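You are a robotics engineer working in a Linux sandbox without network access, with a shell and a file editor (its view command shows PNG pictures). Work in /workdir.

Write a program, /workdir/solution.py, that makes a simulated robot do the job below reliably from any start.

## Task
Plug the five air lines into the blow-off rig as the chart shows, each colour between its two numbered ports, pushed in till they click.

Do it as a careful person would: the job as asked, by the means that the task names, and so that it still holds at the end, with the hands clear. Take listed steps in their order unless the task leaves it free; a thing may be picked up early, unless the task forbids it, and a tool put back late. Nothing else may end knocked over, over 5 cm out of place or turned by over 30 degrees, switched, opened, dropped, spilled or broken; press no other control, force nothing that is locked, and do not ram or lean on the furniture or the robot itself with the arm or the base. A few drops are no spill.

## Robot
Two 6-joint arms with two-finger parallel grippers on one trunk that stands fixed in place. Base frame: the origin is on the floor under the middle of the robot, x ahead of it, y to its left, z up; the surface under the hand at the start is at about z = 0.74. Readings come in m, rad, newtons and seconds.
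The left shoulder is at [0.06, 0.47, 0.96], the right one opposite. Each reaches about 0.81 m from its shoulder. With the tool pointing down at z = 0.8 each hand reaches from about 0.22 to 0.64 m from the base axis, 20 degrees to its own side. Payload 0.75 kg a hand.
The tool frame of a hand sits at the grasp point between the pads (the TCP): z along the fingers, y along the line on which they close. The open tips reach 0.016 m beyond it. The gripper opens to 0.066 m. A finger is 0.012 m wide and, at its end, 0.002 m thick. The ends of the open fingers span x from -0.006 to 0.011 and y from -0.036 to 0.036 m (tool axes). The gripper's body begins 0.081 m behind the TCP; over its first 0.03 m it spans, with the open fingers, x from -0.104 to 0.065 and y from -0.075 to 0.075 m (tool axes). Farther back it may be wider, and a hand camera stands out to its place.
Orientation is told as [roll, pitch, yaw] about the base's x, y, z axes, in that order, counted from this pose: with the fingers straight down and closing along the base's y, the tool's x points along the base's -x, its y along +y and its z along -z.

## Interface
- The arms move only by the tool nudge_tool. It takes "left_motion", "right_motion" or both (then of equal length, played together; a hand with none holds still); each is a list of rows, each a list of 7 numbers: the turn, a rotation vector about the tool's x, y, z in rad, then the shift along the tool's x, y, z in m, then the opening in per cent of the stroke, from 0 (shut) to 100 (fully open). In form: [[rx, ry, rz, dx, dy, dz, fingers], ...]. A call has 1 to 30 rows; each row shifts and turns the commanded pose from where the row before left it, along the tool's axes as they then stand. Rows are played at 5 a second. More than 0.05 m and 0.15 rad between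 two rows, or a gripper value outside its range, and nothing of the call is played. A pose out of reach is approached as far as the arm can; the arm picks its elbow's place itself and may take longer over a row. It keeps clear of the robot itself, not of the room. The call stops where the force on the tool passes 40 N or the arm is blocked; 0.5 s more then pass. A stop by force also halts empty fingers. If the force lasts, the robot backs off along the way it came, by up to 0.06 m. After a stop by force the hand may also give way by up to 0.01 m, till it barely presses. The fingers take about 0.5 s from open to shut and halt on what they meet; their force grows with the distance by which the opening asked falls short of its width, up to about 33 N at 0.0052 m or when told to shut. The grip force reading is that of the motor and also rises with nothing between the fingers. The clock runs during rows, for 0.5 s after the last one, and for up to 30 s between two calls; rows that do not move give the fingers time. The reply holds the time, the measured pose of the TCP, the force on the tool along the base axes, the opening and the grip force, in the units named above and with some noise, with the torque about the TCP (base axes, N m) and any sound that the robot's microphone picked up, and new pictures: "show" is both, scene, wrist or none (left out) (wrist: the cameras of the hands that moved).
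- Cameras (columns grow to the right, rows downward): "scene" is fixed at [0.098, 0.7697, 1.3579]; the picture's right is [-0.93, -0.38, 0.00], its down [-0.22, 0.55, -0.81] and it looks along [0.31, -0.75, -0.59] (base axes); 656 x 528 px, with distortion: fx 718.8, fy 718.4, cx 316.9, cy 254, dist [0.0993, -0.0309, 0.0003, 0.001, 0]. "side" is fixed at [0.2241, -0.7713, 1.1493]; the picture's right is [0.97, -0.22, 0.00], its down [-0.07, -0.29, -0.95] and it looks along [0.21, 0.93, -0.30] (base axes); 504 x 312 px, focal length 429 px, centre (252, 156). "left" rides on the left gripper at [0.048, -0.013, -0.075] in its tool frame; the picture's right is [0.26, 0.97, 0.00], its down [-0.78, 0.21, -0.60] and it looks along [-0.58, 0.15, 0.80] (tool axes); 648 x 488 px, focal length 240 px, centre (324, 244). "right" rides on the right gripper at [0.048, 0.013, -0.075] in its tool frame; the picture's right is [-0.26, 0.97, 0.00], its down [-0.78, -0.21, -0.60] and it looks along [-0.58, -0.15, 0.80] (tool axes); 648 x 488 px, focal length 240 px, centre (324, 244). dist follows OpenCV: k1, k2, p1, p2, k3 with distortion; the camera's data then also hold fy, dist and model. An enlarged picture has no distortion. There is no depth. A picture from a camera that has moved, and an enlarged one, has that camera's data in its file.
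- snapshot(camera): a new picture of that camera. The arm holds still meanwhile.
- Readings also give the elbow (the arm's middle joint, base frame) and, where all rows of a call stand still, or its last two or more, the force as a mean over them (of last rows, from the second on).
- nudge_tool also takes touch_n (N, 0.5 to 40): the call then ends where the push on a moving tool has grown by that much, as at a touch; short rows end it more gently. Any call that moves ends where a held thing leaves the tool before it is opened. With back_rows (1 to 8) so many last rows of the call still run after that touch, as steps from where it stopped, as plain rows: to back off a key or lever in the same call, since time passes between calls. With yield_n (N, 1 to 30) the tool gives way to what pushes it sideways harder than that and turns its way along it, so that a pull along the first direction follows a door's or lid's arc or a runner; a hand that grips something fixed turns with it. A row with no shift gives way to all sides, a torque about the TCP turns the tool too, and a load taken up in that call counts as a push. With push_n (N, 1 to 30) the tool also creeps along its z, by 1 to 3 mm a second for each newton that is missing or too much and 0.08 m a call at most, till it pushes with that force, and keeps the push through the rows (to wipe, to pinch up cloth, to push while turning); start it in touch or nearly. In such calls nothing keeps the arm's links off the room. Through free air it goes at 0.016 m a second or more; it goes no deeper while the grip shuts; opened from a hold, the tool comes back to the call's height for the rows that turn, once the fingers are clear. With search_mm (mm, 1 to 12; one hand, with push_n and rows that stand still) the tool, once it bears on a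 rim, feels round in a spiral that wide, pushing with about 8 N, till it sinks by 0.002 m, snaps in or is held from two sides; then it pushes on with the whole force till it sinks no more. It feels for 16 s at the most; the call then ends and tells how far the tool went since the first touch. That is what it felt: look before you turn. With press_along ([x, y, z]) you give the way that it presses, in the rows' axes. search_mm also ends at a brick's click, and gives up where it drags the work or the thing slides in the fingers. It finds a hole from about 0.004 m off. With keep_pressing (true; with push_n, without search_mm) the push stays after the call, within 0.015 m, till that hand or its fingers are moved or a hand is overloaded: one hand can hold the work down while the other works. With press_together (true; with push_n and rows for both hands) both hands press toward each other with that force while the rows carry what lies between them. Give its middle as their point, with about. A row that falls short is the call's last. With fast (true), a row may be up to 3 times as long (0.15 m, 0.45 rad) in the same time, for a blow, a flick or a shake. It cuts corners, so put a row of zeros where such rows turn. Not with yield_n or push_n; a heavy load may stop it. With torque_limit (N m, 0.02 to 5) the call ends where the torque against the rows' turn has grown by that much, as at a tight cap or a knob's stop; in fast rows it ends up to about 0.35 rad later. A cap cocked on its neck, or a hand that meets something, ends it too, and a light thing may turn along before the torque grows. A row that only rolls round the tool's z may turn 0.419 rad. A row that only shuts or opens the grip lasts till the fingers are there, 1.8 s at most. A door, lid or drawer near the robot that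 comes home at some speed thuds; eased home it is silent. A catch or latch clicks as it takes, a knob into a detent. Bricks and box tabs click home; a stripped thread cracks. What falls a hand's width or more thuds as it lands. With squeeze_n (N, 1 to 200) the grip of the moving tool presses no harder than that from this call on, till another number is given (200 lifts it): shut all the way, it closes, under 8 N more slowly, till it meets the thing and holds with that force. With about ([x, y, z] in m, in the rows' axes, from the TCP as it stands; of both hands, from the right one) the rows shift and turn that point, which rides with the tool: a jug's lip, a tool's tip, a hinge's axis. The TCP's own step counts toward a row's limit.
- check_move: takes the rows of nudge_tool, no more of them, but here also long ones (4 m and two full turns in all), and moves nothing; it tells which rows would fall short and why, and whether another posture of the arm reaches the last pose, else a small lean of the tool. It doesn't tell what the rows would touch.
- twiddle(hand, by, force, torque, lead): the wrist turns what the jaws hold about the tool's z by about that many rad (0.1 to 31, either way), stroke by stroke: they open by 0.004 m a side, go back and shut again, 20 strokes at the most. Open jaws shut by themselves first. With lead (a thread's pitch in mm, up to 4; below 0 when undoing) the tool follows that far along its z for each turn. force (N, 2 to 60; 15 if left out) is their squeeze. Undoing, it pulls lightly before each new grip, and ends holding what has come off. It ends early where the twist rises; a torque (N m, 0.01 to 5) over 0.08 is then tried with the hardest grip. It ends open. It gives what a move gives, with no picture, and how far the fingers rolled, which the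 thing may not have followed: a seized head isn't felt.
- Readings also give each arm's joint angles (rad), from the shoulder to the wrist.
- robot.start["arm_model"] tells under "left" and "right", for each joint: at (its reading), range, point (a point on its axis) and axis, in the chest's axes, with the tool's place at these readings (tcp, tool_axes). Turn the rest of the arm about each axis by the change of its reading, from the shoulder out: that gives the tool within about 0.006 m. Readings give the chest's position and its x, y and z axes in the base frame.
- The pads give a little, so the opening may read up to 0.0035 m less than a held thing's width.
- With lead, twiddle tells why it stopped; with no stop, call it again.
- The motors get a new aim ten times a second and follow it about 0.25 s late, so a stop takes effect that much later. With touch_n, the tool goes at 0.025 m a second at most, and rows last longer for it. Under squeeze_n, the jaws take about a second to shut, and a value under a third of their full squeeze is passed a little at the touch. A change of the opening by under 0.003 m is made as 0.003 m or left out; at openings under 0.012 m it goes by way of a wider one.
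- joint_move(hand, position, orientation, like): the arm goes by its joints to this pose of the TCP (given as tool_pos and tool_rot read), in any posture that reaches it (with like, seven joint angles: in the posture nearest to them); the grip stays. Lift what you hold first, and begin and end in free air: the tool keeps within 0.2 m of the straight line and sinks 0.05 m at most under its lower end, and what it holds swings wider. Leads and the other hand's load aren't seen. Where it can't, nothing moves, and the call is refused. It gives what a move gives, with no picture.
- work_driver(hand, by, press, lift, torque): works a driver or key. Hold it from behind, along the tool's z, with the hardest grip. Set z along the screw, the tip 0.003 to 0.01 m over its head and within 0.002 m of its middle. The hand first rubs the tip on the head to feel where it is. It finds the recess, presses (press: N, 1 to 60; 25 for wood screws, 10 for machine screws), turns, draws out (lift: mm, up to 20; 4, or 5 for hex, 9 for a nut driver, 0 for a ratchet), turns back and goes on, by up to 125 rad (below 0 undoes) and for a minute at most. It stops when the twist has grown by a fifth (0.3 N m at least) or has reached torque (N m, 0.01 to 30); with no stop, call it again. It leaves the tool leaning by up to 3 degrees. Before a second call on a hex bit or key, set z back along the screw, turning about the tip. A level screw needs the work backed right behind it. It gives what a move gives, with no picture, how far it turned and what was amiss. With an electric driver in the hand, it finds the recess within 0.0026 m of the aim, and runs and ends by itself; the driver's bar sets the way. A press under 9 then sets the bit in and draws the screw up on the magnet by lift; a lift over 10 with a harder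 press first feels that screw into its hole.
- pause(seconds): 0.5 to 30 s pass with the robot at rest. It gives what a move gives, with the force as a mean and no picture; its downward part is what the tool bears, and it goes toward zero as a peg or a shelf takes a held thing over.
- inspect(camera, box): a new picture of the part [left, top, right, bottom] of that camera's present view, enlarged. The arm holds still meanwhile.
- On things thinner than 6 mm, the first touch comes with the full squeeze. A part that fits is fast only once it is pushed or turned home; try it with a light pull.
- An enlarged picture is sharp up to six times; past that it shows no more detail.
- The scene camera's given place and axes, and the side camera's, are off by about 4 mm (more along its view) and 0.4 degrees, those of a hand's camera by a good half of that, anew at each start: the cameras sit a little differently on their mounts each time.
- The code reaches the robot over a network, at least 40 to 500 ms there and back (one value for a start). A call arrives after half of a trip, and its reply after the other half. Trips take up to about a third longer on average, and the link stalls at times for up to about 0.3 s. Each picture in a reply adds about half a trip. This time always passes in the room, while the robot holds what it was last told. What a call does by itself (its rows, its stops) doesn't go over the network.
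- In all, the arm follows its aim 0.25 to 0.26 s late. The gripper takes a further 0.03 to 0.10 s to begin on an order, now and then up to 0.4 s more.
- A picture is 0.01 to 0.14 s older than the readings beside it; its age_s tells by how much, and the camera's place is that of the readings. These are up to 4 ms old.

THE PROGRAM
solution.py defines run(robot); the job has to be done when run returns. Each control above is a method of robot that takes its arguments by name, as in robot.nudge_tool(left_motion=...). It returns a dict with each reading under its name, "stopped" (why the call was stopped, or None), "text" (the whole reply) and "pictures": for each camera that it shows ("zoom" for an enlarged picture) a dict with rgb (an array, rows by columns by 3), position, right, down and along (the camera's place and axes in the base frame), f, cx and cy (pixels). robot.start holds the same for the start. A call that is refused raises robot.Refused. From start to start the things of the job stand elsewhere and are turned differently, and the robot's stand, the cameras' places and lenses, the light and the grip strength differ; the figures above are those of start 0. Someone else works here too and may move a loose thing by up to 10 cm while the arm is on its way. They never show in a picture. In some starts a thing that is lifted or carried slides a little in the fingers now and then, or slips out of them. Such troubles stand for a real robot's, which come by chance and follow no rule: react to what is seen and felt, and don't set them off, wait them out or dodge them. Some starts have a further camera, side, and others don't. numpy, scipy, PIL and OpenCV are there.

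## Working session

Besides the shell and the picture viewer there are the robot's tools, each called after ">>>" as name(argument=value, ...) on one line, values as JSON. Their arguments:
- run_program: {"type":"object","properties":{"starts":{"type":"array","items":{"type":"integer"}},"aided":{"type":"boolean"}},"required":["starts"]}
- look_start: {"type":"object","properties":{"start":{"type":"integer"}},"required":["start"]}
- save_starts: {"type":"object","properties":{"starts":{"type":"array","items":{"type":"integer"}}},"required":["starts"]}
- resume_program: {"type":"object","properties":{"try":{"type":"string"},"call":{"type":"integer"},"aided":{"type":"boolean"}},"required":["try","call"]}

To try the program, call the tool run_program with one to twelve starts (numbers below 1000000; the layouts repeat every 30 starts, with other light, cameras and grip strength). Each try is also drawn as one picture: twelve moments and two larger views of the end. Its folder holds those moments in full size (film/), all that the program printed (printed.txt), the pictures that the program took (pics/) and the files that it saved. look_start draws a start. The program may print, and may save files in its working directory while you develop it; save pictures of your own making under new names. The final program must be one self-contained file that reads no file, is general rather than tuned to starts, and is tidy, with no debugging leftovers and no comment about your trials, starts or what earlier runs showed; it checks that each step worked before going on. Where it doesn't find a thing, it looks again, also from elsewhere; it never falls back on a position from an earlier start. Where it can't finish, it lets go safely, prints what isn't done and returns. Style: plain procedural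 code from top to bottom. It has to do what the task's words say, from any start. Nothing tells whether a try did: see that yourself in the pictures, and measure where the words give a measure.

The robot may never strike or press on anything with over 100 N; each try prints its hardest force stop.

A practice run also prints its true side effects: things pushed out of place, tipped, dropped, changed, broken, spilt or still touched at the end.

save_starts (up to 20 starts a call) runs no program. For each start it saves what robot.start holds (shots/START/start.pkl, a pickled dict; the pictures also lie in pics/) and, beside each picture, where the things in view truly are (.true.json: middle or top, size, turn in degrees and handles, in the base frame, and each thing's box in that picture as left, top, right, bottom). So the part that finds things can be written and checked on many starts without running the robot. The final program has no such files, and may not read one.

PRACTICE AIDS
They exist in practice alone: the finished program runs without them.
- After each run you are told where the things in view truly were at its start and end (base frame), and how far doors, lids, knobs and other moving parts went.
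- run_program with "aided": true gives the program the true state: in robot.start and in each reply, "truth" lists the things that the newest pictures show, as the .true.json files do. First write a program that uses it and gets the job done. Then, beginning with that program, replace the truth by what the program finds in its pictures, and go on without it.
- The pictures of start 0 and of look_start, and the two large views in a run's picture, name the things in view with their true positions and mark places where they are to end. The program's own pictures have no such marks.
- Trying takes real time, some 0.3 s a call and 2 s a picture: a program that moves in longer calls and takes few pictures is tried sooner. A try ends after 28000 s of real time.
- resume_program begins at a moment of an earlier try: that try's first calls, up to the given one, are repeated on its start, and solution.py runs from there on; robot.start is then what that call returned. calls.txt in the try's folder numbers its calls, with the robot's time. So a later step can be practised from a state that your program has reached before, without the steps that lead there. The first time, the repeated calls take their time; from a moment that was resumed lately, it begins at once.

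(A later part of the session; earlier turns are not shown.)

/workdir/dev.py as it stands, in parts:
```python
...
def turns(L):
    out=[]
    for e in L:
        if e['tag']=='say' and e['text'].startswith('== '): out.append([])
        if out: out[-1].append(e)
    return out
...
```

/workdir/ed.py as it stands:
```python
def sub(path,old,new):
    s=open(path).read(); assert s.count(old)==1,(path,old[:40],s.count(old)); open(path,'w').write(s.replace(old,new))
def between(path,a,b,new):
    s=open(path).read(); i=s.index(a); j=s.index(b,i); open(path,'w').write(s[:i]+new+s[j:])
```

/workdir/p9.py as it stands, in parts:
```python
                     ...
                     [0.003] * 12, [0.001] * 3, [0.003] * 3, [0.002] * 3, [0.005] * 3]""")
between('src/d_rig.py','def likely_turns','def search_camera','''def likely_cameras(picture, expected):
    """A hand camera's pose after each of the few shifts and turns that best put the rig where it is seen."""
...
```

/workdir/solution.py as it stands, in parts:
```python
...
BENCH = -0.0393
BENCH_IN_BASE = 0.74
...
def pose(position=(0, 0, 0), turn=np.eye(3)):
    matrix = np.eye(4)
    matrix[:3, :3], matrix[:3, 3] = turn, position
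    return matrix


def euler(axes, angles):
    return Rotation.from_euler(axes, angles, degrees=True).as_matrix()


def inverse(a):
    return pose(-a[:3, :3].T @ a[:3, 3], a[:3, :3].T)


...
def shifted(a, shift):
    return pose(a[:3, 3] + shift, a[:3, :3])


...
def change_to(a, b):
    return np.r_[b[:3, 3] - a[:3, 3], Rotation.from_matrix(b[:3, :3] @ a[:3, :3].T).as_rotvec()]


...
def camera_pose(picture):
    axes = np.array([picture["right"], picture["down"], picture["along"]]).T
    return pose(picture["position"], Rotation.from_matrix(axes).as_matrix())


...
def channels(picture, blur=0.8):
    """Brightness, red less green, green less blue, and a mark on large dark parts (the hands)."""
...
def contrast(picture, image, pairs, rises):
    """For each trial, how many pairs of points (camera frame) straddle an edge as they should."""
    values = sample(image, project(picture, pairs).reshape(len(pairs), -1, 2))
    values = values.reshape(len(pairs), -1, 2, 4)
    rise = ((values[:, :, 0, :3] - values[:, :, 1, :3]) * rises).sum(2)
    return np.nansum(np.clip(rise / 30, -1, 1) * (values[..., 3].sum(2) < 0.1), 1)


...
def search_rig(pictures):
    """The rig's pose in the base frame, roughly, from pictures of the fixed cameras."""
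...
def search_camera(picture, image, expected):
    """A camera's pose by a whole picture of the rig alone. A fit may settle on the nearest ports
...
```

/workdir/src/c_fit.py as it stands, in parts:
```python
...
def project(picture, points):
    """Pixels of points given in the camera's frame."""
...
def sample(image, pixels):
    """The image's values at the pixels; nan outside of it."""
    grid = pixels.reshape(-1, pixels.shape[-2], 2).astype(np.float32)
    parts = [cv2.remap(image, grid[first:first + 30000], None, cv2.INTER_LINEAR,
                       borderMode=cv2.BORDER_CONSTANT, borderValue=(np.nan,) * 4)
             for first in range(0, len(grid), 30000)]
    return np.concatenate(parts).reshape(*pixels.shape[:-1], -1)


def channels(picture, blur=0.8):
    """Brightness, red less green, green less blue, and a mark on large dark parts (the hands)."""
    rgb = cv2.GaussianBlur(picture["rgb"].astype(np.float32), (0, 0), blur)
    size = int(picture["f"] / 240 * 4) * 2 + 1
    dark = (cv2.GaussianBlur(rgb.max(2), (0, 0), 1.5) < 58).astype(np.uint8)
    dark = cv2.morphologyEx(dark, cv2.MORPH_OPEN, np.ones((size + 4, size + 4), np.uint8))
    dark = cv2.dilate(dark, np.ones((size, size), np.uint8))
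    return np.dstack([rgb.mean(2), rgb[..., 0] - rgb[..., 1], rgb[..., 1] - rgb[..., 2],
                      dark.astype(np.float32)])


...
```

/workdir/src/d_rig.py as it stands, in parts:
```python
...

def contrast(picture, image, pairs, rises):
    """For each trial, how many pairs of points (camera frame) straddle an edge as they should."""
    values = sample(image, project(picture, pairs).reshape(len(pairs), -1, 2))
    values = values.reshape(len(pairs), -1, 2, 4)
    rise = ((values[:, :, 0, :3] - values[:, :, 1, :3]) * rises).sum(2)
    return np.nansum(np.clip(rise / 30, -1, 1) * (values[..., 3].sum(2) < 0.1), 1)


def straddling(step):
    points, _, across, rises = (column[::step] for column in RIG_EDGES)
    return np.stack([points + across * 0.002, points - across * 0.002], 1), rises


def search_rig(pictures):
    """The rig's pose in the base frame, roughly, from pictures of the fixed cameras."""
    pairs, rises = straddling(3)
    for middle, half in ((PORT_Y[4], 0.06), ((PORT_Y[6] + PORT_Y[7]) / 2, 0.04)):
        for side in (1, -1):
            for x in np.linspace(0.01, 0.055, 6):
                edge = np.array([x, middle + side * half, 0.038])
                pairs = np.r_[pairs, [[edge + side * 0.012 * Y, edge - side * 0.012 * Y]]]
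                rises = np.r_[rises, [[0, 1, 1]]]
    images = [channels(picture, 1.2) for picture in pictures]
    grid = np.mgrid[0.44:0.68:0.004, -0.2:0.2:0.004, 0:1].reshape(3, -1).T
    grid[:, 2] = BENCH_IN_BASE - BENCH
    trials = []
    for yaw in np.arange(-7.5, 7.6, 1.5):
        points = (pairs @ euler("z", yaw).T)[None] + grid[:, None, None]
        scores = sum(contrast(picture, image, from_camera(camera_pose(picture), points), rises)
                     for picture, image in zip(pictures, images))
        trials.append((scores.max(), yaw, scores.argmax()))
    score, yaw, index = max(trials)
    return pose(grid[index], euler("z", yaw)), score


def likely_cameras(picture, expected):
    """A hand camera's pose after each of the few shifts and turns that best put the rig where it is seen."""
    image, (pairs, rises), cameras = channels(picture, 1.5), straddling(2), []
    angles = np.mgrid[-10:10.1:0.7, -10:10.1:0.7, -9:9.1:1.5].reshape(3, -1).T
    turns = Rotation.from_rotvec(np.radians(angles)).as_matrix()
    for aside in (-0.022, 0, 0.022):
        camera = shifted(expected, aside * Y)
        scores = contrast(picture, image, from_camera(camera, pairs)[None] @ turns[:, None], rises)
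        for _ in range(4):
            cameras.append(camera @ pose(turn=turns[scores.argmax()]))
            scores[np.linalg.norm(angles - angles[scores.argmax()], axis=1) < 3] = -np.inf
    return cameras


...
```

```bash
cd /workdir && sed -i -E 's/\bacross\(arm/to_side(arm/g' src/*.py && sed -i -E 's/\btrials\b/options/g; s/For each trial, how many/For each pose, how many/' src/[a-p]_*.py && grep -n "options" src/g_reach.py src/b_arm.py | head; python3 final.py; python3 -c "import solution"; sed -n '/^def calibrate/,/^def look_around/p;/^def push_home/,$p' solution.py
```

```text
src/g_reach.py:85:    options = []
src/g_reach.py:88:        options.append((strain(arm, tool) + (roll / 55) ** 2 if room(tool, ()) > 0.002 else np.inf, roll))
src/g_reach.py:89:    return min(options)
src/b_arm.py:197:def slide(robot, arm, shift, stride=0.01, **options):
src/b_arm.py:201:    return send(robot, arm, line_between(aim, end, stride), **options)
unused top {'run'}
unused imports set()
1550 lines, longest 116
def calibrate(robot, arm, attempt):
    """Learn an arm's errors afresh by looking at the rig from several poses, other ones at each
    attempt. Tells whether all pictures bore each other out."""
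    views = ((-0.155, 0.06, 0.17, 15, -10, 0), (-0.12, 0.10, 0.05, 33, 0, -8), (-0.08, 0.03, 0.04, 25, -10, -15),
             (-0.12, 0.16, 0.06, 15, 20, 0), (-0.08, 0.24, 0.04, 22, -15, 0))
    arm["errors"], arm["doubt"], pictures = 0 * ERROR_SPREAD, np.diag(ERROR_SPREAD ** 2), []
    for x, y, z, tilt, yaw, roll in views:
        place = [x - 0.008 * attempt, to_side(arm, y + (0, 0.015, -0.015, 0.03, 0.045)[attempt]), z]
        travel(robot, arm, [hand_pose(place, tilt, arm["side"] * yaw, arm["side"] * roll)], 100, 0.04)
        picture = snapshot(robot, arm)
        if locate_camera(arm, picture, search=len(pictures) < 2)[1] < 0.45 - 0.025 * attempt:
            break
        pictures.append(picture)
    learnt = len(pictures) == len(views) and locate_fingers(arm, pictures)
    fly(robot, arm, lookout(arm))
    return learnt


def look_around(robot, arm):
def push_home(robot, arm, port, done):
    """Push on the back of the plug's hexagon, harder and harder: held in the grip it would bind in
    the port or slide. Tells whether it has clicked or stands firm at its full depth."""
    for tilt, steps in PUSHES:
        held, clicked, depth = pushing_hold(tilt), False, 0
        if get_behind(robot, arm, held, port):
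            for step in steps:
                moving = press(robot, arm, held, port, step)
                clicked, depth = "snap" in arm["reply"]["text"], max(depth, tip_offset(arm, held, port)[0])
                if clicked or not moving or depth >= HOME_DEPTH + 0.005:
                    break
        let_go(robot, arm)
        if not clicked and depth >= HOME_DEPTH + 0.005:
            done.remove(port)
            raise Trouble("the plug did not stay in its port")
        if clicked or depth > HOME_DEPTH - 0.001:
            return True
    return False


def empty_hand(robot, arm):
    """After a mishap, put down on the bench whatever the hand still holds, and rise."""
    tool = true_tool(arm)
    if arm["grip"] == 0 and arm["reply"][arm["hand"] + "_grip_width"] > 0.002:
        height = placed(tool, FINGER_HEEL)[2] - BENCH
        if height > 0.02:
            back = shifted(tool, X * min(-0.1 - tool[0, 3], 0))
            travel(robot, arm, [back, shifted(back, Z * (0.01 - height))])
    let_go(robot, arm)


# ---------------------------------------------------------------- the job

def get_ready(robot, arms):
    """Find the rig with the fixed cameras, if need be again with the hands out of the way. Then learn
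    both arms' errors. Tells whether that worked."""
    pictures = {name: picture for name, picture in robot.start["pictures"].items() if name in ("scene", "side")}
    for attempt in range(5):
        rig, score = search_rig(list(pictures.values()))
        for arm in arms:
            arm["base"] = inverse(rig)
            go_to(robot, arm, lookout(arm))
        if score > (20 if attempt else 40) and all(calibrate(robot, arm, attempt) for arm in arms):
            for arm in arms:
                arm["strains"] = port_strains(arm)
            return True
        pictures = {name: robot.snapshot(camera=name)["pictures"][name] for name in pictures}
    return False


def make_move(robot, move, plug, done):
    arm, port, tilt, skew = (move[key] for key in ("arm", "port", "tilt", "skew"))
    if move["kind"] == "tug":
        tug(robot, arm, COLOUR[port], move["hose"], move["spot"], tilt, skew)
        return
    held = pick(robot, arm, COLOUR[port], plug, tilt, skew, done)
    if move["kind"] == "lay":
        lay_down(robot, arm, held, move["spot"])
        return
    feed_in(robot, arm, held, port)
    done.add(port)
    push_home(robot, arm, port, done)


def advance(robot, arms, done, tries):
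    """Look over the bench and make the best move. Tells whether there was one."""
    shares, clutter = survey(robot, arms, done)
    move = next_move(arms, shares, done, clutter, tries)
    if move is None:
        return False
    give_way(robot, arms, move["arm"])
    tries[move["port"]] += 1
    make_move(robot, move, shares[move["port"]], done)
    return True


def check_ports(robot, arms, done):
    """Look at each port from above, and push again on any plug that is not plainly home. Gives the
    ports whose plugs are home."""
    home = set()
    for group in ({1, 2}, {3, 4, 5}, {6, 7}, {8, 9}, {10}):
        y = np.mean([PORT_Y[port] for port in group])
        arm = min(arms, key=lambda arm: sum(arm["strains"][20, port] for port in group))
        give_way(robot, arms, arm)
        go_to(robot, arm, lookout(arm, arm["side"] * (y - arm["base"][1, 3]), -0.1, 0.11))
        depths = {port: depth_in_port(robot, arm, port) for port in sorted(group)}
        done |= {port for port in group if depths[port] > CATCH_DEPTH - 0.003}
        home |= {port for port in group if depths[port] > HOME_DEPTH - 0.002}
        for port in sorted(group & done - home):
            fly(robot, arm, shifted(carrying_pose(pushing_hold(14), in_port(port, -0.028)), 0.04 * Z))
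            if push_home(robot, arm, port, done):
                home.add(port)
    return home


def plug_all(robot, arms, done, tries):
    """Fill the ports and check them, starting afresh from a look after each mishap. Gives the ports
    whose plugs are home."""
    home, checks = set(), 0
    for _ in range(70):
        try:
            if len(done) < len(PORT_Y) and sum(tries.values()) < 50 and advance(robot, arms, done, tries):
                continue
            home, checks = check_ports(robot, arms, done), checks + 1
            if len(home) == len(PORT_Y) or checks == 3:
                break
        except (Trouble, robot.Refused) as trouble:
            print("Trying again:", trouble)
            empty_hand(robot, arms[0])
    return home & done


def run(robot):
    arms = [new_arm(robot.start, hand) for hand in ("left", "right")]
    done, home = set(), set()
    try:
        if not get_ready(robot, arms):
            raise Trouble("the rig was not found")
        home = plug_all(robot, arms, done, dict.fromkeys(PORT_Y, 0))
        for arm in arms:
            go_to(robot, arm, lookout(arm))
    except (Trouble, robot.Refused) as trouble:
        print("Stopped:", trouble)
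        for arm in arms:
            empty_hand(robot, arm)
    for port in sorted(set(PORT_Y) - home):
        print("Not done: the %s plug %s port %d" % (
            COLOUR[port], "may not have clicked in" if port in done else "is not in", port))
    if len(home) == len(PORT_Y):
        print("All ten plugs are home.")
```

>>> run_program(starts=[122,123,126,130,131,133,136,137,140,142,143,144])

```text
start 122: the program ran to its end; ended at 1247 s after 610 calls; force stops 0; side effects: none; picture: runs/035_start122/film.png
truly, at the start (base frame, m): green air line middle [0.38, 0.376, 0.743]; green air plug middle [0.491, 0.323, 0.747], turned 53.0 degrees; green air plug middle [0.463, 0.285, 0.747], turned 53.0 degrees; blue air line middle [0.355, 0.171, 0.743]; blue air plug middle [0.467, 0.221, 0.747], turned 103.0 degrees; blue air plug middle [0.478, 0.175, 0.747], turned 103.0 degrees; yellow air line middle [0.384, -0.017, 0.745]; yellow air plug middle [0.465, 0.072, 0.747], turned 129.0 degrees; yellow air plug middle [0.496, 0.035, 0.747], turned 129.0 degrees; red air line middle [0.275, 0.032, 0.743]; red air plug middle [0.396, 0.058, 0.747], turned 91.0 degrees; red air plug middle [0.397, 0.01, 0.747], turned 91.0 degrees; black air line middle [0.383, -0.165, 0.743]; black air plug middle [0.503, -0.138, 0.747], turned 92.0 degrees; black air plug middle [0.505, -0.186, 0.747], turned 92.0 degrees; bored steel block middle [0.342, -0.335, 0.758], turned -87.0 degrees
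truly, at the end (base frame, m): green air line middle [0.425, 0.207, 0.762]; green air plug middle [0.531, 0.29, 0.78], turned 90.0 degrees; green air plug middle [0.531, 0.09, 0.78], turned 89.0 degrees; blue air line middle [0.417, 0.263, 0.761]; blue air plug middle [0.531, 0.33, 0.78], turned 91.0 degrees; blue air plug middle [0.531, 0.23, 0.78], turned 90.0 degrees; yellow air line middle [0.424, 0.043, 0.762]; yellow air plug middle [0.531, 0.15, 0.78], turned 90.0 degrees; yellow air plug middle [0.531, -0.07, 0.78], turned 89.0 degrees; red air line middle [0.422, 0.091, 0.76]; red air plug middle [0.531, 0.19, 0.78], turned 90.0 degrees; red air plug middle [0.531, -0.012, 0.78], turned 89.0 degrees; black air line middle [0.434, -0.081, 0.761]; black air plug middle [0.531, 0.05, 0.78], turned 92.0 degrees; black air plug middle [0.532, -0.214, 0.78], turned 90.0 degrees; bored steel block middle [0.342, -0.335, 0.758], turned -87.0 degrees
All ten plugs are home.

start 123: the program ran to its end; ended at 982 s after 587 calls; force stops 2, the hardest at 40 N; side effects: none; picture: runs/035_start123/film.png
truly, at the start (base frame, m): green air line middle [0.284, 0.213, 0.743]; green air plug middle [0.404, 0.241, 0.747], turned 92.0 degrees; green air plug middle [0.405, 0.193, 0.747], turned 88.0 degrees; blue air line middle [0.329, 0.146, 0.743]; blue air plug middle [0.453, 0.152, 0.747], turned 79.0 degrees; blue air plug middle [0.445, 0.105, 0.747], turned 80.0 degrees; yellow air line middle [0.325, 0.004, 0.743]; yellow air plug middle [0.448, 0.013, 0.747], turned 83.0 degrees; yellow air plug middle [0.442, -0.034, 0.747], turned 83.0 degrees; red air line middle [0.299, -0.087, 0.743]; red air plug middle [0.422, -0.083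, 0.747], turned 81.0 degrees; red air plug middle [0.414, -0.13, 0.747], turned 81.0 degrees; black air line middle [0.398, -0.276, 0.743]; black air plug middle [0.478, -0.183, 0.747], turned 128.0 degrees; black air plug middle [0.508, -0.22, 0.747], turned 128.0 degrees; bored steel block middle [0.342, -0.385, 0.758], turned -87.0 degrees
truly, at the end (base frame, m): green air line middle [0.426, 0.159, 0.763]; green air plug middle [0.531, 0.24, 0.78], turned 90.0 degrees; green air plug middle [0.531, 0.04, 0.78], turned 89.0 degrees; blue air line middle [0.416, 0.216, 0.761]; blue air plug middle [0.531, 0.28, 0.78], turned 90.0 degrees; blue air plug middle [0.531, 0.18, 0.78], turned 90.0 degrees; yellow air line middle [0.429, 0.001, 0.763]; yellow air plug middle [0.531, 0.1, 0.78], turned 90.0 degrees; yellow air plug middle [0.531, -0.12, 0.78], turned 90.0 degrees; red air line middle [0.422, 0.033, 0.76]; red air plug middle [0.531, 0.14, 0.78], turned 90.0 degrees; red air plug middle [0.531, -0.062, 0.78], turned 90.0 degrees; black air line middle [0.434, -0.13, 0.762]; black air plug middle [0.531, 0.0, 0.78], turned 90.0 degrees; black air plug middle [0.531, -0.264, 0.78], turned 90.0 degrees; bored steel block middle [0.342, -0.385, 0.758], turned -87.0 degrees
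All ten plugs are home.

start 126: the program ran to its end; ended at 1300 s after 669 calls; force stops 0; side effects: none; picture: runs/035_start126/film.png
truly, at the start (base frame, m): green air line middle [0.393, 0.127, 0.743]; green air plug middle [0.504, 0.181, 0.747], turned 104.0 degrees; green air plug middle [0.516, 0.134, 0.747], turned 104.0 degrees; blue air line middle [0.379, 0.067, 0.743]; blue air plug middle [0.501, 0.083, 0.747], turned 87.0 degrees; blue air plug middle [0.498, 0.035, 0.747], turned 86.0 degrees; yellow air line middle [0.394, -0.083, 0.743]; yellow air plug middle [0.499, -0.019, 0.747], turned 110.0 degrees; yellow air plug middle [0.516, -0.064, 0.747], turned 110.0 degrees; red air line middle [0.351, -0.18, 0.743]; red air plug middle [0.461, -0.123, 0.747], turned 107.0 degrees; red air plug middle [0.474, -0.169, 0.747], turned 103.0 degrees; black air line middle [0.328, -0.242, 0.744]; black air plug middle [0.448, -0.272, 0.747], turned 65.0 degrees; black air plug middle [0.428, -0.316, 0.747], turned 64.0 degrees; bored steel block middle [0.342, -0.435, 0.758], turned -87.0 degrees
truly, at the end (base frame, m): green air line middle [0.44, 0.112, 0.762]; green air plug middle [0.531, 0.19, 0.78], turned 90.0 degrees; green air plug middle [0.531, -0.009, 0.78], turned 88.0 degrees; blue air line middle [0.459, 0.116, 0.77]; blue air plug middle [0.531, 0.23, 0.78], turned 91.0 degrees; blue air plug middle [0.531, 0.13, 0.78], turned 90.0 degrees; yellow air line middle [0.426, -0.058, 0.76]; yellow air plug middle [0.531, 0.05, 0.78], turned 90.0 degrees; yellow air plug middle [0.531, -0.17, 0.78], turned 90.0 degrees; red air line middle [0.422, -0.016, 0.762]; red air plug middle [0.531, 0.09,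 0.78], turned 90.0 degrees; red air plug middle [0.531, -0.112, 0.78], turned 90.0 degrees; black air line middle [0.434, -0.181, 0.763]; black air plug middle [0.531, -0.05, 0.78], turned 90.0 degrees; black air plug middle [0.531, -0.314, 0.78], turned 90.0 degrees; bored steel block middle [0.342, -0.435, 0.758], turned -87.0 degrees
All ten plugs are home.

start 130: the program did not end by itself; ended at 22 s after 4 calls; force stops 0; side effects: none; picture: runs/035_start130/film.png
truly, at the start (base frame, m): green air line middle [0.293, 0.172, 0.743]; green air plug middle [0.412, 0.141, 0.747], turned 64.0 degrees; green air plug middle [0.391, 0.098, 0.747], turned 64.0 degrees; blue air line middle [0.37, -0.036, 0.743]; blue air plug middle [0.465, 0.035, 0.747], turned 105.0 degrees; blue air plug middle [0.493, -0.006, 0.747], turned 117.0 degrees; yellow air line middle [0.337, -0.078, 0.746]; yellow air plug middle [0.462, -0.068, 0.747], turned 81.0 degrees; yellow air plug middle [0.45, -0.116, 0.747], turned 85.0 degrees; red air line middle [0.317, -0.137, 0.743]; red air plug middle [0.432, -0.181, 0.747], turned 58.0 degrees; red air plug middle [0.407, -0.222, 0.747], turned 58.0 degrees; black air line middle [0.3, -0.349, 0.743]; black air plug middle [0.402, -0.28, 0.747], turned 113.0 degrees; black air plug middle [0.42, -0.324, 0.747], turned 113.0 degrees; bored steel block middle [0.432, -0.495, 0.758], turned -174.0 degrees
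truly, at the end (base frame, m): green air line middle [0.293, 0.172, 0.743]; green air plug middle [0.412, 0.141, 0.747], turned 64.0 degrees; green air plug middle [0.391, 0.098, 0.747], turned 64.0 degrees; blue air line middle [0.37, -0.036, 0.743]; blue air plug middle [0.465, 0.035, 0.747], turned 105.0 degrees; blue air plug middle [0.493, -0.006, 0.747], turned 117.0 degrees; yellow air line middle [0.337, -0.078, 0.746]; yellow air plug middle [0.462, -0.068, 0.747], turned 81.0 degrees; yellow air plug middle [0.45, -0.116, 0.747], turned 85.0 degrees; red air line middle [0.317, -0.137, 0.743]; red air plug middle [0.432, -0.181, 0.747], turned 58.0 degrees; red air plug middle [0.407, -0.222, 0.747], turned 58.0 degrees; black air line middle [0.3, -0.349, 0.743]; black air plug middle [0.402, -0.28, 0.747], turned 113.0 degrees; black air plug middle [0.42, -0.324, 0.747], turned 113.0 degrees; bored steel block middle [0.342, -0.485, 0.758], turned -87.0 degrees

start 131: the program ran to its end; ended at 1548 s after 690 calls; force stops 3, the hardest at 40 N; side effects: none; picture: runs/035_start131/film.png
truly, at the start (base frame, m): green air line middle [0.379, 0.18, 0.743]; green air plug middle [0.48, 0.238, 0.747], turned 119.0 degrees; green air plug middle [0.504, 0.197, 0.747], turned 119.0 degrees; blue air line middle [0.319, 0.11, 0.744]; blue air plug middle [0.436, 0.152, 0.747], turned 100.0 degrees; blue air plug middle [0.442, 0.105, 0.747], turned 98.0 degrees; yellow air line middle [0.4, 0.057, 0.752]; yellow air plug middle [0.515, 0.017, 0.747], turned 62.0 degrees; yellow air plug middle [0.491, -0.025, 0.747], turned 51.0 degrees; red air line middle [0.393, -0.145, 0.743]; red air plug middle [0.502, -0.088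, 0.747], turned 108.0 degrees; red air plug middle [0.515, -0.134, 0.747], turned 105.0 degrees; black air line middle [0.299, -0.225, 0.743]; black air plug middle [0.422, -0.197, 0.747], turned 95.0 degrees; black air plug middle [0.418, -0.232, 0.747], turned 94.0 degrees; bored steel block middle [0.342, -0.385, 0.758], turned -87.0 degrees
truly, at the end (base frame, m): green air line middle [0.423, 0.148, 0.76]; green air plug middle [0.531, 0.24, 0.78], turned 90.0 degrees; green air plug middle [0.531, 0.04, 0.78], turned 89.0 degrees; blue air line middle [0.453, 0.169, 0.762]; blue air plug middle [0.531, 0.28, 0.78], turned 90.0 degrees; blue air plug middle [0.531, 0.179, 0.78], turned 92.0 degrees; yellow air line middle [0.483, 0.039, 0.773]; yellow air plug middle [0.531, 0.1, 0.78], turned 89.0 degrees; yellow air plug middle [0.531, -0.12, 0.78], turned 89.0 degrees; red air line middle [0.422, 0.04, 0.761]; red air plug middle [0.531, 0.14, 0.78], turned 90.0 degrees; red air plug middle [0.531, -0.062, 0.78], turned 90.0 degrees; black air line middle [0.434, -0.129, 0.761]; black air plug middle [0.531, 0.0, 0.78], turned 90.0 degrees; black air plug middle [0.531, -0.264, 0.78], turned 90.0 degrees; bored steel block middle [0.342, -0.385, 0.758], turned -87.0 degrees
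Trying again: the plug slipped while it was carried
All ten plugs are home.

start 133: the program ran to its end; ended at 1161 s after 648 calls; force stops 2, the hardest at 40 N; side effects: none; picture: runs/035_start133/film.png
truly, at the start (base frame, m): green air line middle [0.365, 0.233, 0.743]; green air plug middle [0.488, 0.24, 0.747], turned 82.0 degrees; green air plug middle [0.481, 0.192, 0.747], turned 82.0 degrees; blue air line middle [0.381, 0.103, 0.743]; blue air plug middle [0.499, 0.139, 0.747], turned 96.0 degrees; blue air plug middle [0.504, 0.091, 0.747], turned 96.0 degrees; yellow air line middle [0.365, 0.008, 0.743]; yellow air plug middle [0.488, -0.002, 0.747], turned 74.0 degrees; yellow air plug middle [0.474, -0.048, 0.747], turned 74.0 degrees; red air line middle [0.307, -0.182, 0.743]; red air plug middle [0.42, -0.133, 0.747], turned 102.0 degrees; red air plug middle [0.43, -0.18, 0.747], turned 102.0 degrees; black air line middle [0.389, -0.221, 0.743]; black air plug middle [0.511, -0.188, 0.747], turned 86.0 degrees; black air plug middle [0.508, -0.236, 0.747], turned 86.0 degrees; bored steel block middle [0.342, -0.435, 0.758], turned -87.0 degrees
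truly, at the end (base frame, m): green air line middle [0.441, 0.106, 0.766]; green air plug middle [0.531, 0.19, 0.78], turned 90.0 degrees; green air plug middle [0.531, -0.009, 0.78], turned 88.0 degrees; blue air line middle [0.419, 0.156, 0.761]; blue air plug middle [0.531, 0.23, 0.78], turned 91.0 degrees; blue air plug middle [0.531, 0.13, 0.78], turned 90.0 degrees; yellow air line middle [0.425, -0.06, 0.762]; yellow air plug middle [0.531, 0.05, 0.78], turned 90.0 degrees; yellow air plug middle [0.531, -0.17, 0.78], turned 91.0 degrees; red air line middle [0.423, -0.009, 0.76]; red air plug middle [0.531, 0.09, 0.78], turned 90.0 degrees; red air plug middle [0.531, -0.112, 0.78], turned 90.0 degrees; black air line middle [0.434, -0.183, 0.761]; black air plug middle [0.531, -0.05, 0.78], turned 91.0 degrees; black air plug middle [0.531, -0.314, 0.78], turned 90.0 degrees; bored steel block middle [0.342, -0.435, 0.758], turned -87.0 degrees
All ten plugs are home.

start 136: the program ran to its end; ended at 1060 s after 583 calls; force stops 0; side effects: none; picture: runs/035_start136/film.png
truly, at the start (base frame, m): green air line middle [0.398, 0.242, 0.743]; green air plug middle [0.5, 0.312, 0.747], turned 113.0 degrees; green air plug middle [0.519, 0.268, 0.747], turned 113.0 degrees; blue air line middle [0.28, 0.111, 0.743]; blue air plug middle [0.403, 0.111, 0.747], turned 79.0 degrees; blue air plug middle [0.394, 0.064, 0.747], turned 79.0 degrees; yellow air line middle [0.32, -0.008, 0.743]; yellow air plug middle [0.44, 0.016, 0.747], turned 90.0 degrees; yellow air plug middle [0.44, -0.032, 0.747], turned 90.0 degrees; red air line middle [0.343, -0.128, 0.743]; red air plug middle [0.463, -0.098, 0.747], turned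 93.0 degrees; red air plug middle [0.466, -0.146, 0.747], turned 93.0 degrees; black air line middle [0.382, -0.242, 0.743]; black air plug middle [0.505, -0.235, 0.747], turned 82.0 degrees; black air plug middle [0.499, -0.282, 0.747], turned 82.0 degrees; bored steel block middle [0.342, -0.385, 0.758], turned -87.0 degrees
truly, at the end (base frame, m): green air line middle [0.428, 0.162, 0.762]; green air plug middle [0.531, 0.24, 0.78], turned 90.0 degrees; green air plug middle [0.531, 0.04, 0.78], turned 89.0 degrees; blue air line middle [0.415, 0.219, 0.761]; blue air plug middle [0.531, 0.28, 0.78], turned 90.0 degrees; blue air plug middle [0.531, 0.18, 0.78], turned 90.0 degrees; yellow air line middle [0.429, 0.001, 0.762]; yellow air plug middle [0.531, 0.1, 0.78], turned 90.0 degrees; yellow air plug middle [0.531, -0.12, 0.78], turned 90.0 degrees; red air line middle [0.422, 0.034, 0.76]; red air plug middle [0.531, 0.14, 0.78], turned 90.0 degrees; red air plug middle [0.531, -0.062, 0.78], turned 90.0 degrees; black air line middle [0.434, -0.13, 0.762]; black air plug middle [0.531, 0.0, 0.78], turned 91.0 degrees; black air plug middle [0.531, -0.264, 0.78], turned 90.0 degrees; bored steel block middle [0.342, -0.385, 0.758], turned -87.0 degrees
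All ten plugs are home.

start 137: the program ran to its end; ended at 968 s after 611 calls; force stops 1, the hardest at 40 N; side effects: none; picture: runs/035_start137/film.png
truly, at the start (base frame, m): green air line middle [0.38, 0.209, 0.743]; green air plug middle [0.492, 0.261, 0.747], turned 104.0 degrees; green air plug middle [0.503, 0.214, 0.747], turned 104.0 degrees; blue air line middle [0.36, 0.052, 0.743]; blue air plug middle [0.48, 0.079, 0.747], turned 91.0 degrees; blue air plug middle [0.481, 0.031, 0.747], turned 91.0 degrees; yellow air line middle [0.328, -0.087, 0.743]; yellow air plug middle [0.435, -0.027, 0.747], turned 108.0 degrees; yellow air plug middle [0.45, -0.073, 0.747], turned 108.0 degrees; red air line middle [0.336, -0.196, 0.743]; red air plug middle [0.448, -0.145, 0.747], turned 103.0 degrees; red air plug middle [0.459, -0.191, 0.747], turned 103.0 degrees; black air line middle [0.359, -0.294, 0.743]; black air plug middle [0.482, -0.288, 0.747], turned 81.0 degrees; black air plug middle [0.475, -0.335, 0.747], turned 81.0 degrees; bored steel block middle [0.342, -0.435, 0.758], turned -87.0 degrees
truly, at the end (base frame, m): green air line middle [0.424, 0.105, 0.762]; green air plug middle [0.531, 0.19, 0.78], turned 90.0 degrees; green air plug middle [0.531, -0.01, 0.78], turned 89.0 degrees; blue air line middle [0.418, 0.159, 0.761]; blue air plug middle [0.531, 0.23, 0.78], turned 90.0 degrees; blue air plug middle [0.531, 0.13, 0.78], turned 90.0 degrees; yellow air line middle [0.429, -0.049, 0.762]; yellow air plug middle [0.531, 0.05, 0.78], turned 91.0 degrees; yellow air plug middle [0.531, -0.17, 0.78], turned 89.0 degrees; red air line middle [0.422, -0.017, 0.76]; red air plug middle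 [0.531, 0.09, 0.78], turned 90.0 degrees; red air plug middle [0.532, -0.112, 0.78], turned 90.0 degrees; black air line middle [0.434, -0.18, 0.762]; black air plug middle [0.532, -0.05, 0.78], turned 90.0 degrees; black air plug middle [0.532, -0.314, 0.78], turned 90.0 degrees; bored steel block middle [0.342, -0.435, 0.758], turned -87.0 degrees
Trying again: the plug did not stay in its port
All ten plugs are home.

start 140: the program ran to its end; ended at 892 s after 578 calls; force stops 0; side effects: none; picture: runs/035_start140/film.png
truly, at the start (base frame, m): green air line middle [0.307, 0.206, 0.743]; green air plug middle [0.428, 0.229, 0.747], turned 89.0 degrees; green air plug middle [0.428, 0.181, 0.747], turned 90.0 degrees; blue air line middle [0.339, 0.063, 0.743]; blue air plug middle [0.439, 0.135, 0.747], turned 115.0 degrees; blue air plug middle [0.459, 0.091, 0.747], turned 115.0 degrees; yellow air line middle [0.364, -0.017, 0.743]; yellow air plug middle [0.48, 0.016, 0.747], turned 96.0 degrees; yellow air plug middle [0.487, -0.029, 0.747], turned 88.0 degrees; red air line middle [0.366, -0.067, 0.752]; red air plug middle [0.483, -0.105, 0.747], turned 65.0 degrees; red air plug middle [0.459, -0.147, 0.747], turned 62.0 degrees; black air line middle [0.386, -0.205, 0.743]; black air plug middle [0.509, -0.197, 0.747], turned 83.0 degrees; black air plug middle [0.503, -0.244, 0.747], turned 83.0 degrees; bored steel block middle [0.342, -0.385, 0.758], turned -87.0 degrees
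truly, at the end (base frame, m): green air line middle [0.425, 0.157, 0.762]; green air plug middle [0.531, 0.24, 0.78], turned 90.0 degrees; green air plug middle [0.531, 0.04, 0.78], turned 90.0 degrees; blue air line middle [0.417, 0.214, 0.761]; blue air plug middle [0.531, 0.28, 0.78], turned 90.0 degrees; blue air plug middle [0.531, 0.18, 0.78], turned 90.0 degrees; yellow air line middle [0.429, 0.001, 0.762]; yellow air plug middle [0.531, 0.1, 0.78], turned 90.0 degrees; yellow air plug middle [0.531, -0.12, 0.78], turned 90.0 degrees; red air line middle [0.422, 0.033, 0.76]; red air plug middle [0.531, 0.14, 0.78], turned 90.0 degrees; red air plug middle [0.531, -0.062, 0.78], turned 91.0 degrees; black air line middle [0.434, -0.131, 0.762]; black air plug middle [0.531, 0.0, 0.78], turned 91.0 degrees; black air plug middle [0.531, -0.264, 0.78], turned 91.0 degrees; bored steel block middle [0.342, -0.385, 0.758], turned -87.0 degrees
All ten plugs are home.

start 142: the program ran to its end; ended at 1036 s after 622 calls; force stops 4, the hardest at 40 N; side effects: none; picture: runs/035_start142/film.png
truly, at the start (base frame, m): green air line middle [0.355, 0.333, 0.743]; green air plug middle [0.478, 0.339, 0.747], turned 81.0 degrees; green air plug middle [0.471, 0.292, 0.747], turned 81.0 degrees; blue air line middle [0.347, 0.221, 0.743]; blue air plug middle [0.461, 0.174, 0.747], turned 56.0 degrees; blue air plug middle [0.434, 0.134, 0.747], turned 56.0 degrees; yellow air line middle [0.342, 0.04, 0.743]; yellow air plug middle [0.459, 0.078, 0.747], turned 96.0 degrees; yellow air plug middle [0.464, 0.03, 0.747], turned 96.0 degrees; red air line middle [0.334, -0.027, 0.743]; red air plug middle [0.456, -0.005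, 0.747], turned 89.0 degrees; red air plug middle [0.455, -0.053, 0.747], turned 89.0 degrees; black air line middle [0.348, -0.244, 0.743]; black air plug middle [0.451, -0.176, 0.747], turned 112.0 degrees; black air plug middle [0.469, -0.221, 0.747], turned 112.0 degrees; bored steel block middle [0.342, -0.335, 0.758], turned -87.0 degrees
truly, at the end (base frame, m): green air line middle [0.423, 0.199, 0.762]; green air plug middle [0.531, 0.29, 0.78], turned 90.0 degrees; green air plug middle [0.531, 0.09, 0.78], turned 89.0 degrees; blue air line middle [0.431, 0.229, 0.763]; blue air plug middle [0.53, 0.33, 0.779], turned 91.0 degrees; blue air plug middle [0.531, 0.23, 0.78], turned 90.0 degrees; yellow air line middle [0.427, 0.049, 0.761]; yellow air plug middle [0.531, 0.15, 0.78], turned 90.0 degrees; yellow air plug middle [0.531, -0.07, 0.78], turned 90.0 degrees; red air line middle [0.424, 0.076, 0.759]; red air plug middle [0.531, 0.19, 0.78], turned 90.0 degrees; red air plug middle [0.531, -0.012, 0.78], turned 90.0 degrees; black air line middle [0.434, -0.08, 0.763]; black air plug middle [0.531, 0.05, 0.78], turned 90.0 degrees; black air plug middle [0.531, -0.214, 0.78], turned 90.0 degrees; bored steel block middle [0.342, -0.335, 0.758], turned -87.0 degrees
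All ten plugs are home.

start 143: the program did not end by itself; ended at 23 s after 4 calls; force stops 0; side effects: none; picture: runs/035_start143/film.png
truly, at the start (base frame, m): green air line middle [0.308, 0.205, 0.743]; green air plug middle [0.428, 0.233, 0.747], turned 92.0 degrees; green air plug middle [0.429, 0.185, 0.747], turned 92.0 degrees; blue air line middle [0.379, 0.133, 0.743]; blue air plug middle [0.497, 0.168, 0.747], turned 96.0 degrees; blue air plug middle [0.501, 0.121, 0.747], turned 96.0 degrees; yellow air line middle [0.323, -0.025, 0.743]; yellow air plug middle [0.441, 0.021, 0.747], turned 101.0 degrees; yellow air plug middle [0.441, -0.019, 0.747], turned 109.0 degrees; red air line middle [0.378, -0.066, 0.744]; red air plug middle [0.501, -0.067, 0.747], turned 80.0 degrees; red air plug middle [0.491, -0.114, 0.747], turned 79.0 degrees; black air line middle [0.369, -0.254, 0.743]; black air plug middle [0.476, -0.192, 0.747], turned 109.0 degrees; black air plug middle [0.491, -0.237, 0.747], turned 109.0 degrees; bored steel block middle [0.342, -0.385, 0.758], turned -87.0 degrees
truly, at the end (base frame, m): green air line middle [0.308, 0.205, 0.743]; green air plug middle [0.428, 0.233, 0.747], turned 92.0 degrees; green air plug middle [0.429, 0.185, 0.747], turned 92.0 degrees; blue air line middle [0.379, 0.133, 0.743]; blue air plug middle [0.497, 0.168, 0.747], turned 96.0 degrees; blue air plug middle [0.501, 0.121, 0.747], turned 96.0 degrees; yellow air line middle [0.323, -0.025, 0.743]; yellow air plug middle [0.441, 0.021, 0.747], turned 101.0 degrees; yellow air plug middle [0.441, -0.019, 0.747], turned 109.0 degrees; red air line middle [0.378, -0.066, 0.744]; red air plug middle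 [0.501, -0.067, 0.747], turned 80.0 degrees; red air plug middle [0.491, -0.114, 0.747], turned 79.0 degrees; black air line middle [0.369, -0.254, 0.743]; black air plug middle [0.476, -0.192, 0.747], turned 109.0 degrees; black air plug middle [0.491, -0.237, 0.747], turned 109.0 degrees; bored steel block middle [0.342, -0.385, 0.758], turned -87.0 degrees

start 144: the program ran to its end; ended at 1099 s after 627 calls; force stops 3, the hardest at 40 N; side effects: none; picture: runs/035_start144/film.png
truly, at the start (base frame, m): green air line middle [0.281, 0.19, 0.743]; green air plug middle [0.403, 0.207, 0.747], turned 86.0 degrees; green air plug middle [0.4, 0.159, 0.747], turned 86.0 degrees; blue air line middle [0.367, 0.069, 0.743]; blue air plug middle [0.486, 0.098, 0.747], turned 93.0 degrees; blue air plug middle [0.489, 0.05, 0.747], turned 93.0 degrees; yellow air line middle [0.309, -0.056, 0.743]; yellow air plug middle [0.426, -0.018, 0.747], turned 97.0 degrees; yellow air plug middle [0.432, -0.066, 0.747], turned 97.0 degrees; red air line middle [0.323, -0.204, 0.744]; red air plug middle [0.425, -0.132, 0.747], turned 114.0 degrees; red air plug middle [0.443, -0.178, 0.747], turned 115.0 degrees; black air line middle [0.396, -0.239, 0.743]; black air plug middle [0.508, -0.291, 0.747], turned 54.0 degrees; black air plug middle [0.479, -0.33, 0.747], turned 54.0 degrees
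truly, at the end (base frame, m): green air line middle [0.424, 0.105, 0.762]; green air plug middle [0.531, 0.19, 0.78], turned 90.0 degrees; green air plug middle [0.531, -0.01, 0.78], turned 89.0 degrees; blue air line middle [0.417, 0.161, 0.76]; blue air plug middle [0.531, 0.23, 0.78], turned 90.0 degrees; blue air plug middle [0.531, 0.13, 0.78], turned 89.0 degrees; yellow air line middle [0.425, -0.06, 0.76]; yellow air plug middle [0.531, 0.05, 0.78], turned 91.0 degrees; yellow air plug middle [0.531, -0.17, 0.78], turned 90.0 degrees; red air line middle [0.422, -0.011, 0.762]; red air plug middle [0.531, 0.09, 0.78], turned 90.0 degrees; red air plug middle [0.531, -0.112, 0.78], turned 90.0 degrees; black air line middle [0.434, -0.18, 0.762]; black air plug middle [0.531, -0.05, 0.78], turned 91.0 degrees; black air plug middle [0.531, -0.314, 0.78], turned 90.0 degrees; bored steel block middle [0.342, -0.435, 0.758], turned -87.0 degrees
All ten plugs are home.
```

```bash
cd /workdir; for s in 130 143; do ls -la runs/035_start$s runs/035_start$s/pics | head -30; cat runs/035_start$s/printed.txt; cut -c1-150 runs/035_start$s/calls.txt; done; free -m; cat /sys/fs/cgroup/memory.max /sys/fs/cgroup/memory.peak /sys/fs/cgroup/memory.events 2>/dev/null; dmesg 2>/dev/null | tail -5
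```

```text
runs/035_start130:
total 1088
drwxr-xr-x  4 agent agent    4096 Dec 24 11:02 .
drwxr-xr-x 90 agent agent    4096 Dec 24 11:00 ..
-rw-r--r--  1 agent agent      78 Jan  1  1970 calls.txt
drwxr-xr-x  2 agent agent    4096 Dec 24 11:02 film
-rw-r--r--  1 agent agent 1011774 Jan  1  1970 film.png
drwxr-xr-x  2 agent agent    4096 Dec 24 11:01 pics
-rw-r--r--  1 agent agent       0 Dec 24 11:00 printed.txt
-rw-r--r--  1 agent agent   74083 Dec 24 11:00 solution.py

runs/035_start130/pics:
total 2080
drwxr-xr-x 2 agent agent   4096 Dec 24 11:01 .
drwxr-xr-x 4 agent agent   4096 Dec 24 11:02 ..
-rw-r--r-- 1 agent agent    197 Jan  1  1970 000_left.json
-rw-r--r-- 1 agent agent 411566 Jan  1  1970 000_left.png
-rw-r--r-- 1 agent agent    200 Jan  1  1970 000_right.json
-rw-r--r-- 1 agent agent 421306 Jan  1  1970 000_right.png
-rw-r--r-- 1 agent agent    276 Jan  1  1970 000_scene.json
-rw-r--r-- 1 agent agent 591559 Jan  1  1970 000_scene.png
-rw-r--r-- 1 agent agent    199 Jan  1  1970 000_side.json
-rw-r--r-- 1 agent agent 272097 Jan  1  1970 000_side.png
-rw-r--r-- 1 agent agent    198 Jan  1  1970 005_left.json
-rw-r--r-- 1 agent agent 397029 Jan  1  1970 005_left.png
1 17.3 s nudge_tool
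2 19.3 s nudge_tool
3 21.8 s nudge_tool
4 22.1 s snapshot
runs/035_start143:
total 1100
drwxr-xr-x  4 agent agent    4096 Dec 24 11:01 .
drwxr-xr-x 90 agent agent    4096 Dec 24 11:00 ..
-rw-r--r--  1 agent agent      78 Jan  1  1970 calls.txt
drwxr-xr-x  2 agent agent    4096 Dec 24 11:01 film
-rw-r--r--  1 agent agent 1026519 Jan  1  1970 film.png
drwxr-xr-x  2 agent agent    4096 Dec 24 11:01 pics
-rw-r--r--  1 agent agent       0 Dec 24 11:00 printed.txt
-rw-r--r--  1 agent agent   74083 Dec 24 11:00 solution.py

runs/035_start143/pics:
total 2156
drwxr-xr-x 2 agent agent   4096 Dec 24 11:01 .
drwxr-xr-x 4 agent agent   4096 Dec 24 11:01 ..
-rw-r--r-- 1 agent agent    198 Jan  1  1970 000_left.json
-rw-r--r-- 1 agent agent 457857 Jan  1  1970 000_left.png
-rw-r--r-- 1 agent agent    199 Jan  1  1970 000_right.json
-rw-r--r-- 1 agent agent 488708 Jan  1  1970 000_right.png
-rw-r--r-- 1 agent agent    274 Jan  1  1970 000_scene.json
-rw-r--r-- 1 agent agent 500406 Jan  1  1970 000_scene.png
-rw-r--r-- 1 agent agent    198 Jan  1  1970 000_side.json
-rw-r--r-- 1 agent agent 262217 Jan  1  1970 000_side.png
-rw-r--r-- 1 agent agent    196 Jan  1  1970 006_left.json
-rw-r--r-- 1 agent agent 457387 Jan  1  1970 006_left.png
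1 17.1 s nudge_tool
2 19.9 s nudge_tool
3 22.5 s nudge_tool
4 22.9 s snapshot
               total        used        free      shared  buff/cache   available
Mem:            3987         373        3555          13         292        3614
Swap:              0           0           0
```

```bash
cd /workdir && cat > t66.py <<'E'
import tracemalloc,pickle,time,resource,json,sys
from solution import *
from PIL import Image
def rss(): return resource.getrusage(resource.RUSAGE_SELF).ru_maxrss//1024
def load(run,name):
    p=json.load(open(f'runs/{run}/pics/{name}.json')); p['rgb']=np.array(Image.open(f'runs/{run}/pics/{name}.png').convert('RGB')); return p
print('rss at import',rss())
for run,n in (('035_start130','005_left'),('035_start143','006_left')):
    t=time.time(); rig,score=search_rig([load(run,'000_scene'),load(run,'000_side')]); print(rig[:3,3],score,'rss',rss(),round(time.time()-t,1))
    p=load(run,n); t=time.time(); e=inverse(rig)@camera_pose(p)
    c=search_camera(p,channels(p),e); print(np.round(change_to(e,c),4),'rss',rss(),round(time.time()-t,1))
E
cat runs/035_start130/pics/000_scene.json; python3 t66.py
```

```text
{"position": [0.1968, 0.5778, 1.4585], "right": [-0.9618, -0.2737, 0.0], "down": [-0.1838, 0.6461, -0.7407], "along": [0.2027, -0.7125, -0.6718], "f": 655.0, "cx": 316.9, "cy": 254.0, "fy": 654.6, "dist": [0.0993, -0.0309, 0.0003, 0.001, 0], "model": "radial", "age_s": 0.039}rss at import 80
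[ 0.544  -0.092   0.7793] 97.467341157794 rss 406 12.8
[-0.0035 -0.0086  0.0007 -0.0273 -0.0385 -0.0095] rss 629 3.2
[0.54   0.008  0.7793] 78.81766573190689 rss 629 14.7
[ 0.0058 -0.0015 -0.0011  0.0522 -0.0165  0.0439] rss 629 4.3
```

```bash
cd /workdir && cat > p12.py <<'E'
from ed import *
between('src/d_rig.py','def contrast','def straddling','''def contrast(picture, image, views, pairs, rises):
    """For each pose of the rig in the camera's frame, how many pairs of points straddle an edge as
    they should. The poses go in batches, which saves memory."""
    counts = []
    for batch in np.array_split(views, len(views) // 100):
        points = pairs.reshape(-1, 3) @ batch[:, :3, :3].swapaxes(1, 2) + batch[:, None, :3, 3]
        values = sample(image, project(picture, points)).reshape(len(batch), -1, 2, 4)
        rise = ((values[:, :, 0, :3] - values[:, :, 1, :3]) * rises).sum(2)
        counts.append(np.nansum(np.clip(rise / 30, -1, 1) * (values[..., 3].sum(2) < 0.1), 1))
    return np.concatenate(counts)


''')
between('src/d_rig.py','    images = [channels(picture, 1.2)','def likely_cameras','''    grid = np.mgrid[0.44:0.68:0.004, -0.2:0.2:0.004, -7.5:7.6:1.5].reshape(3, -1).T
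    rigs = np.tile(pose([0, 0, BENCH_IN_BASE - BENCH]), (len(grid), 1, 1))
    rigs[:, :2, 3], rigs[:, :3, :3] = grid[:, :2], euler("z", grid[:, 2:])
    scores = sum(contrast(picture, channels(picture, 1.2), inverse(camera_pose(picture)) @ rigs, pairs, rises)
                 for picture in pictures)
    return rigs[scores.argmax()], scores.max()


''')
between('src/d_rig.py','    turns = Rotation.from_rotvec(np.radians(angles))','            scores[np.linalg.norm(angles','''    turns = np.tile(np.eye(4), (len(angles), 1, 1))
    turns[:, :3, :3] = Rotation.from_rotvec(np.radians(angles)).as_matrix()
    for aside in (-0.022, 0, 0.022):
        views = turns @ inverse(shifted(expected, aside * Y))
        scores = contrast(picture, image, views, pairs, rises)
        for _ in range(4):
            cameras.append(inverse(views[scores.argmax()]))
''')
between('src/c_fit.py','    parts = [cv2.remap','def channels','''    values = cv2.remap(image, grid, None, cv2.INTER_LINEAR, borderMode=cv2.BORDER_CONSTANT,
                       borderValue=(np.nan,) * 4)
    return values.reshape(*pixels.shape[:-1], -1)


''')
E
python3 p12.py; python3 final.py; python3 t66.py; sed -n '/^def sample/,/^def channels/p;/^def likely_cameras/,/^def search_camera/p' solution.py; grep -n "sample(" solution.py
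```

```text
unused top {'run'}
unused imports set()
1549 lines, longest 116
rss at import 80
[ 0.544  -0.092   0.7793] 97.467341157794 rss 117 8.1
[-0.0035 -0.0086  0.0008 -0.0272 -0.0384 -0.0094] rss 117 3.3
[0.54   0.008  0.7793] 78.81766573190689 rss 127 7.2
[ 0.0058 -0.0015 -0.0011  0.0522 -0.0165  0.0439] rss 127 3.1
def sample(image, pixels):
    """The image's values at the pixels; nan outside of it."""
    grid = pixels.reshape(-1, pixels.shape[-2], 2).astype(np.float32)
    values = cv2.remap(image, grid, None, cv2.INTER_LINEAR, borderMode=cv2.BORDER_CONSTANT,
                       borderValue=(np.nan,) * 4)
    return values.reshape(*pixels.shape[:-1], -1)


def channels(picture, blur=0.8):
def likely_cameras(picture, expected):
    """A hand camera's pose after each of the few shifts and turns that best put the rig where it is seen."""
    image, (pairs, rises), cameras = channels(picture, 1.5), straddling(2), []
    angles = np.mgrid[-10:10.1:0.7, -10:10.1:0.7, -9:9.1:1.5].reshape(3, -1).T
    turns = np.tile(np.eye(4), (len(angles), 1, 1))
    turns[:, :3, :3] = Rotation.from_rotvec(np.radians(angles)).as_matrix()
    for aside in (-0.022, 0, 0.022):
        views = turns @ inverse(shifted(expected, aside * Y))
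        scores = contrast(picture, image, views, pairs, rises)
        for _ in range(4):
            cameras.append(inverse(views[scores.argmax()]))
            scores[np.linalg.norm(angles - angles[scores.argmax()], axis=1) < 3] = -np.inf
    return cameras


def search_camera(picture, image, expected):
336:def sample(image, pixels):
359:    values = sample(image, pixels[:, None] + normals[:, None] * steps[:, None])
454:        values = sample(image, project(picture, points)).reshape(len(batch), -1, 2, 4)
688:    return np.dstack([sample(np.ascontiguousarray(layer), pixels) for layer in np.moveaxis(image, 2, 0)])
740:        return np.nan_to_num(sample(np.ascontiguousarray(shades[..., layer]), pixels)).mean((1, 2))
```

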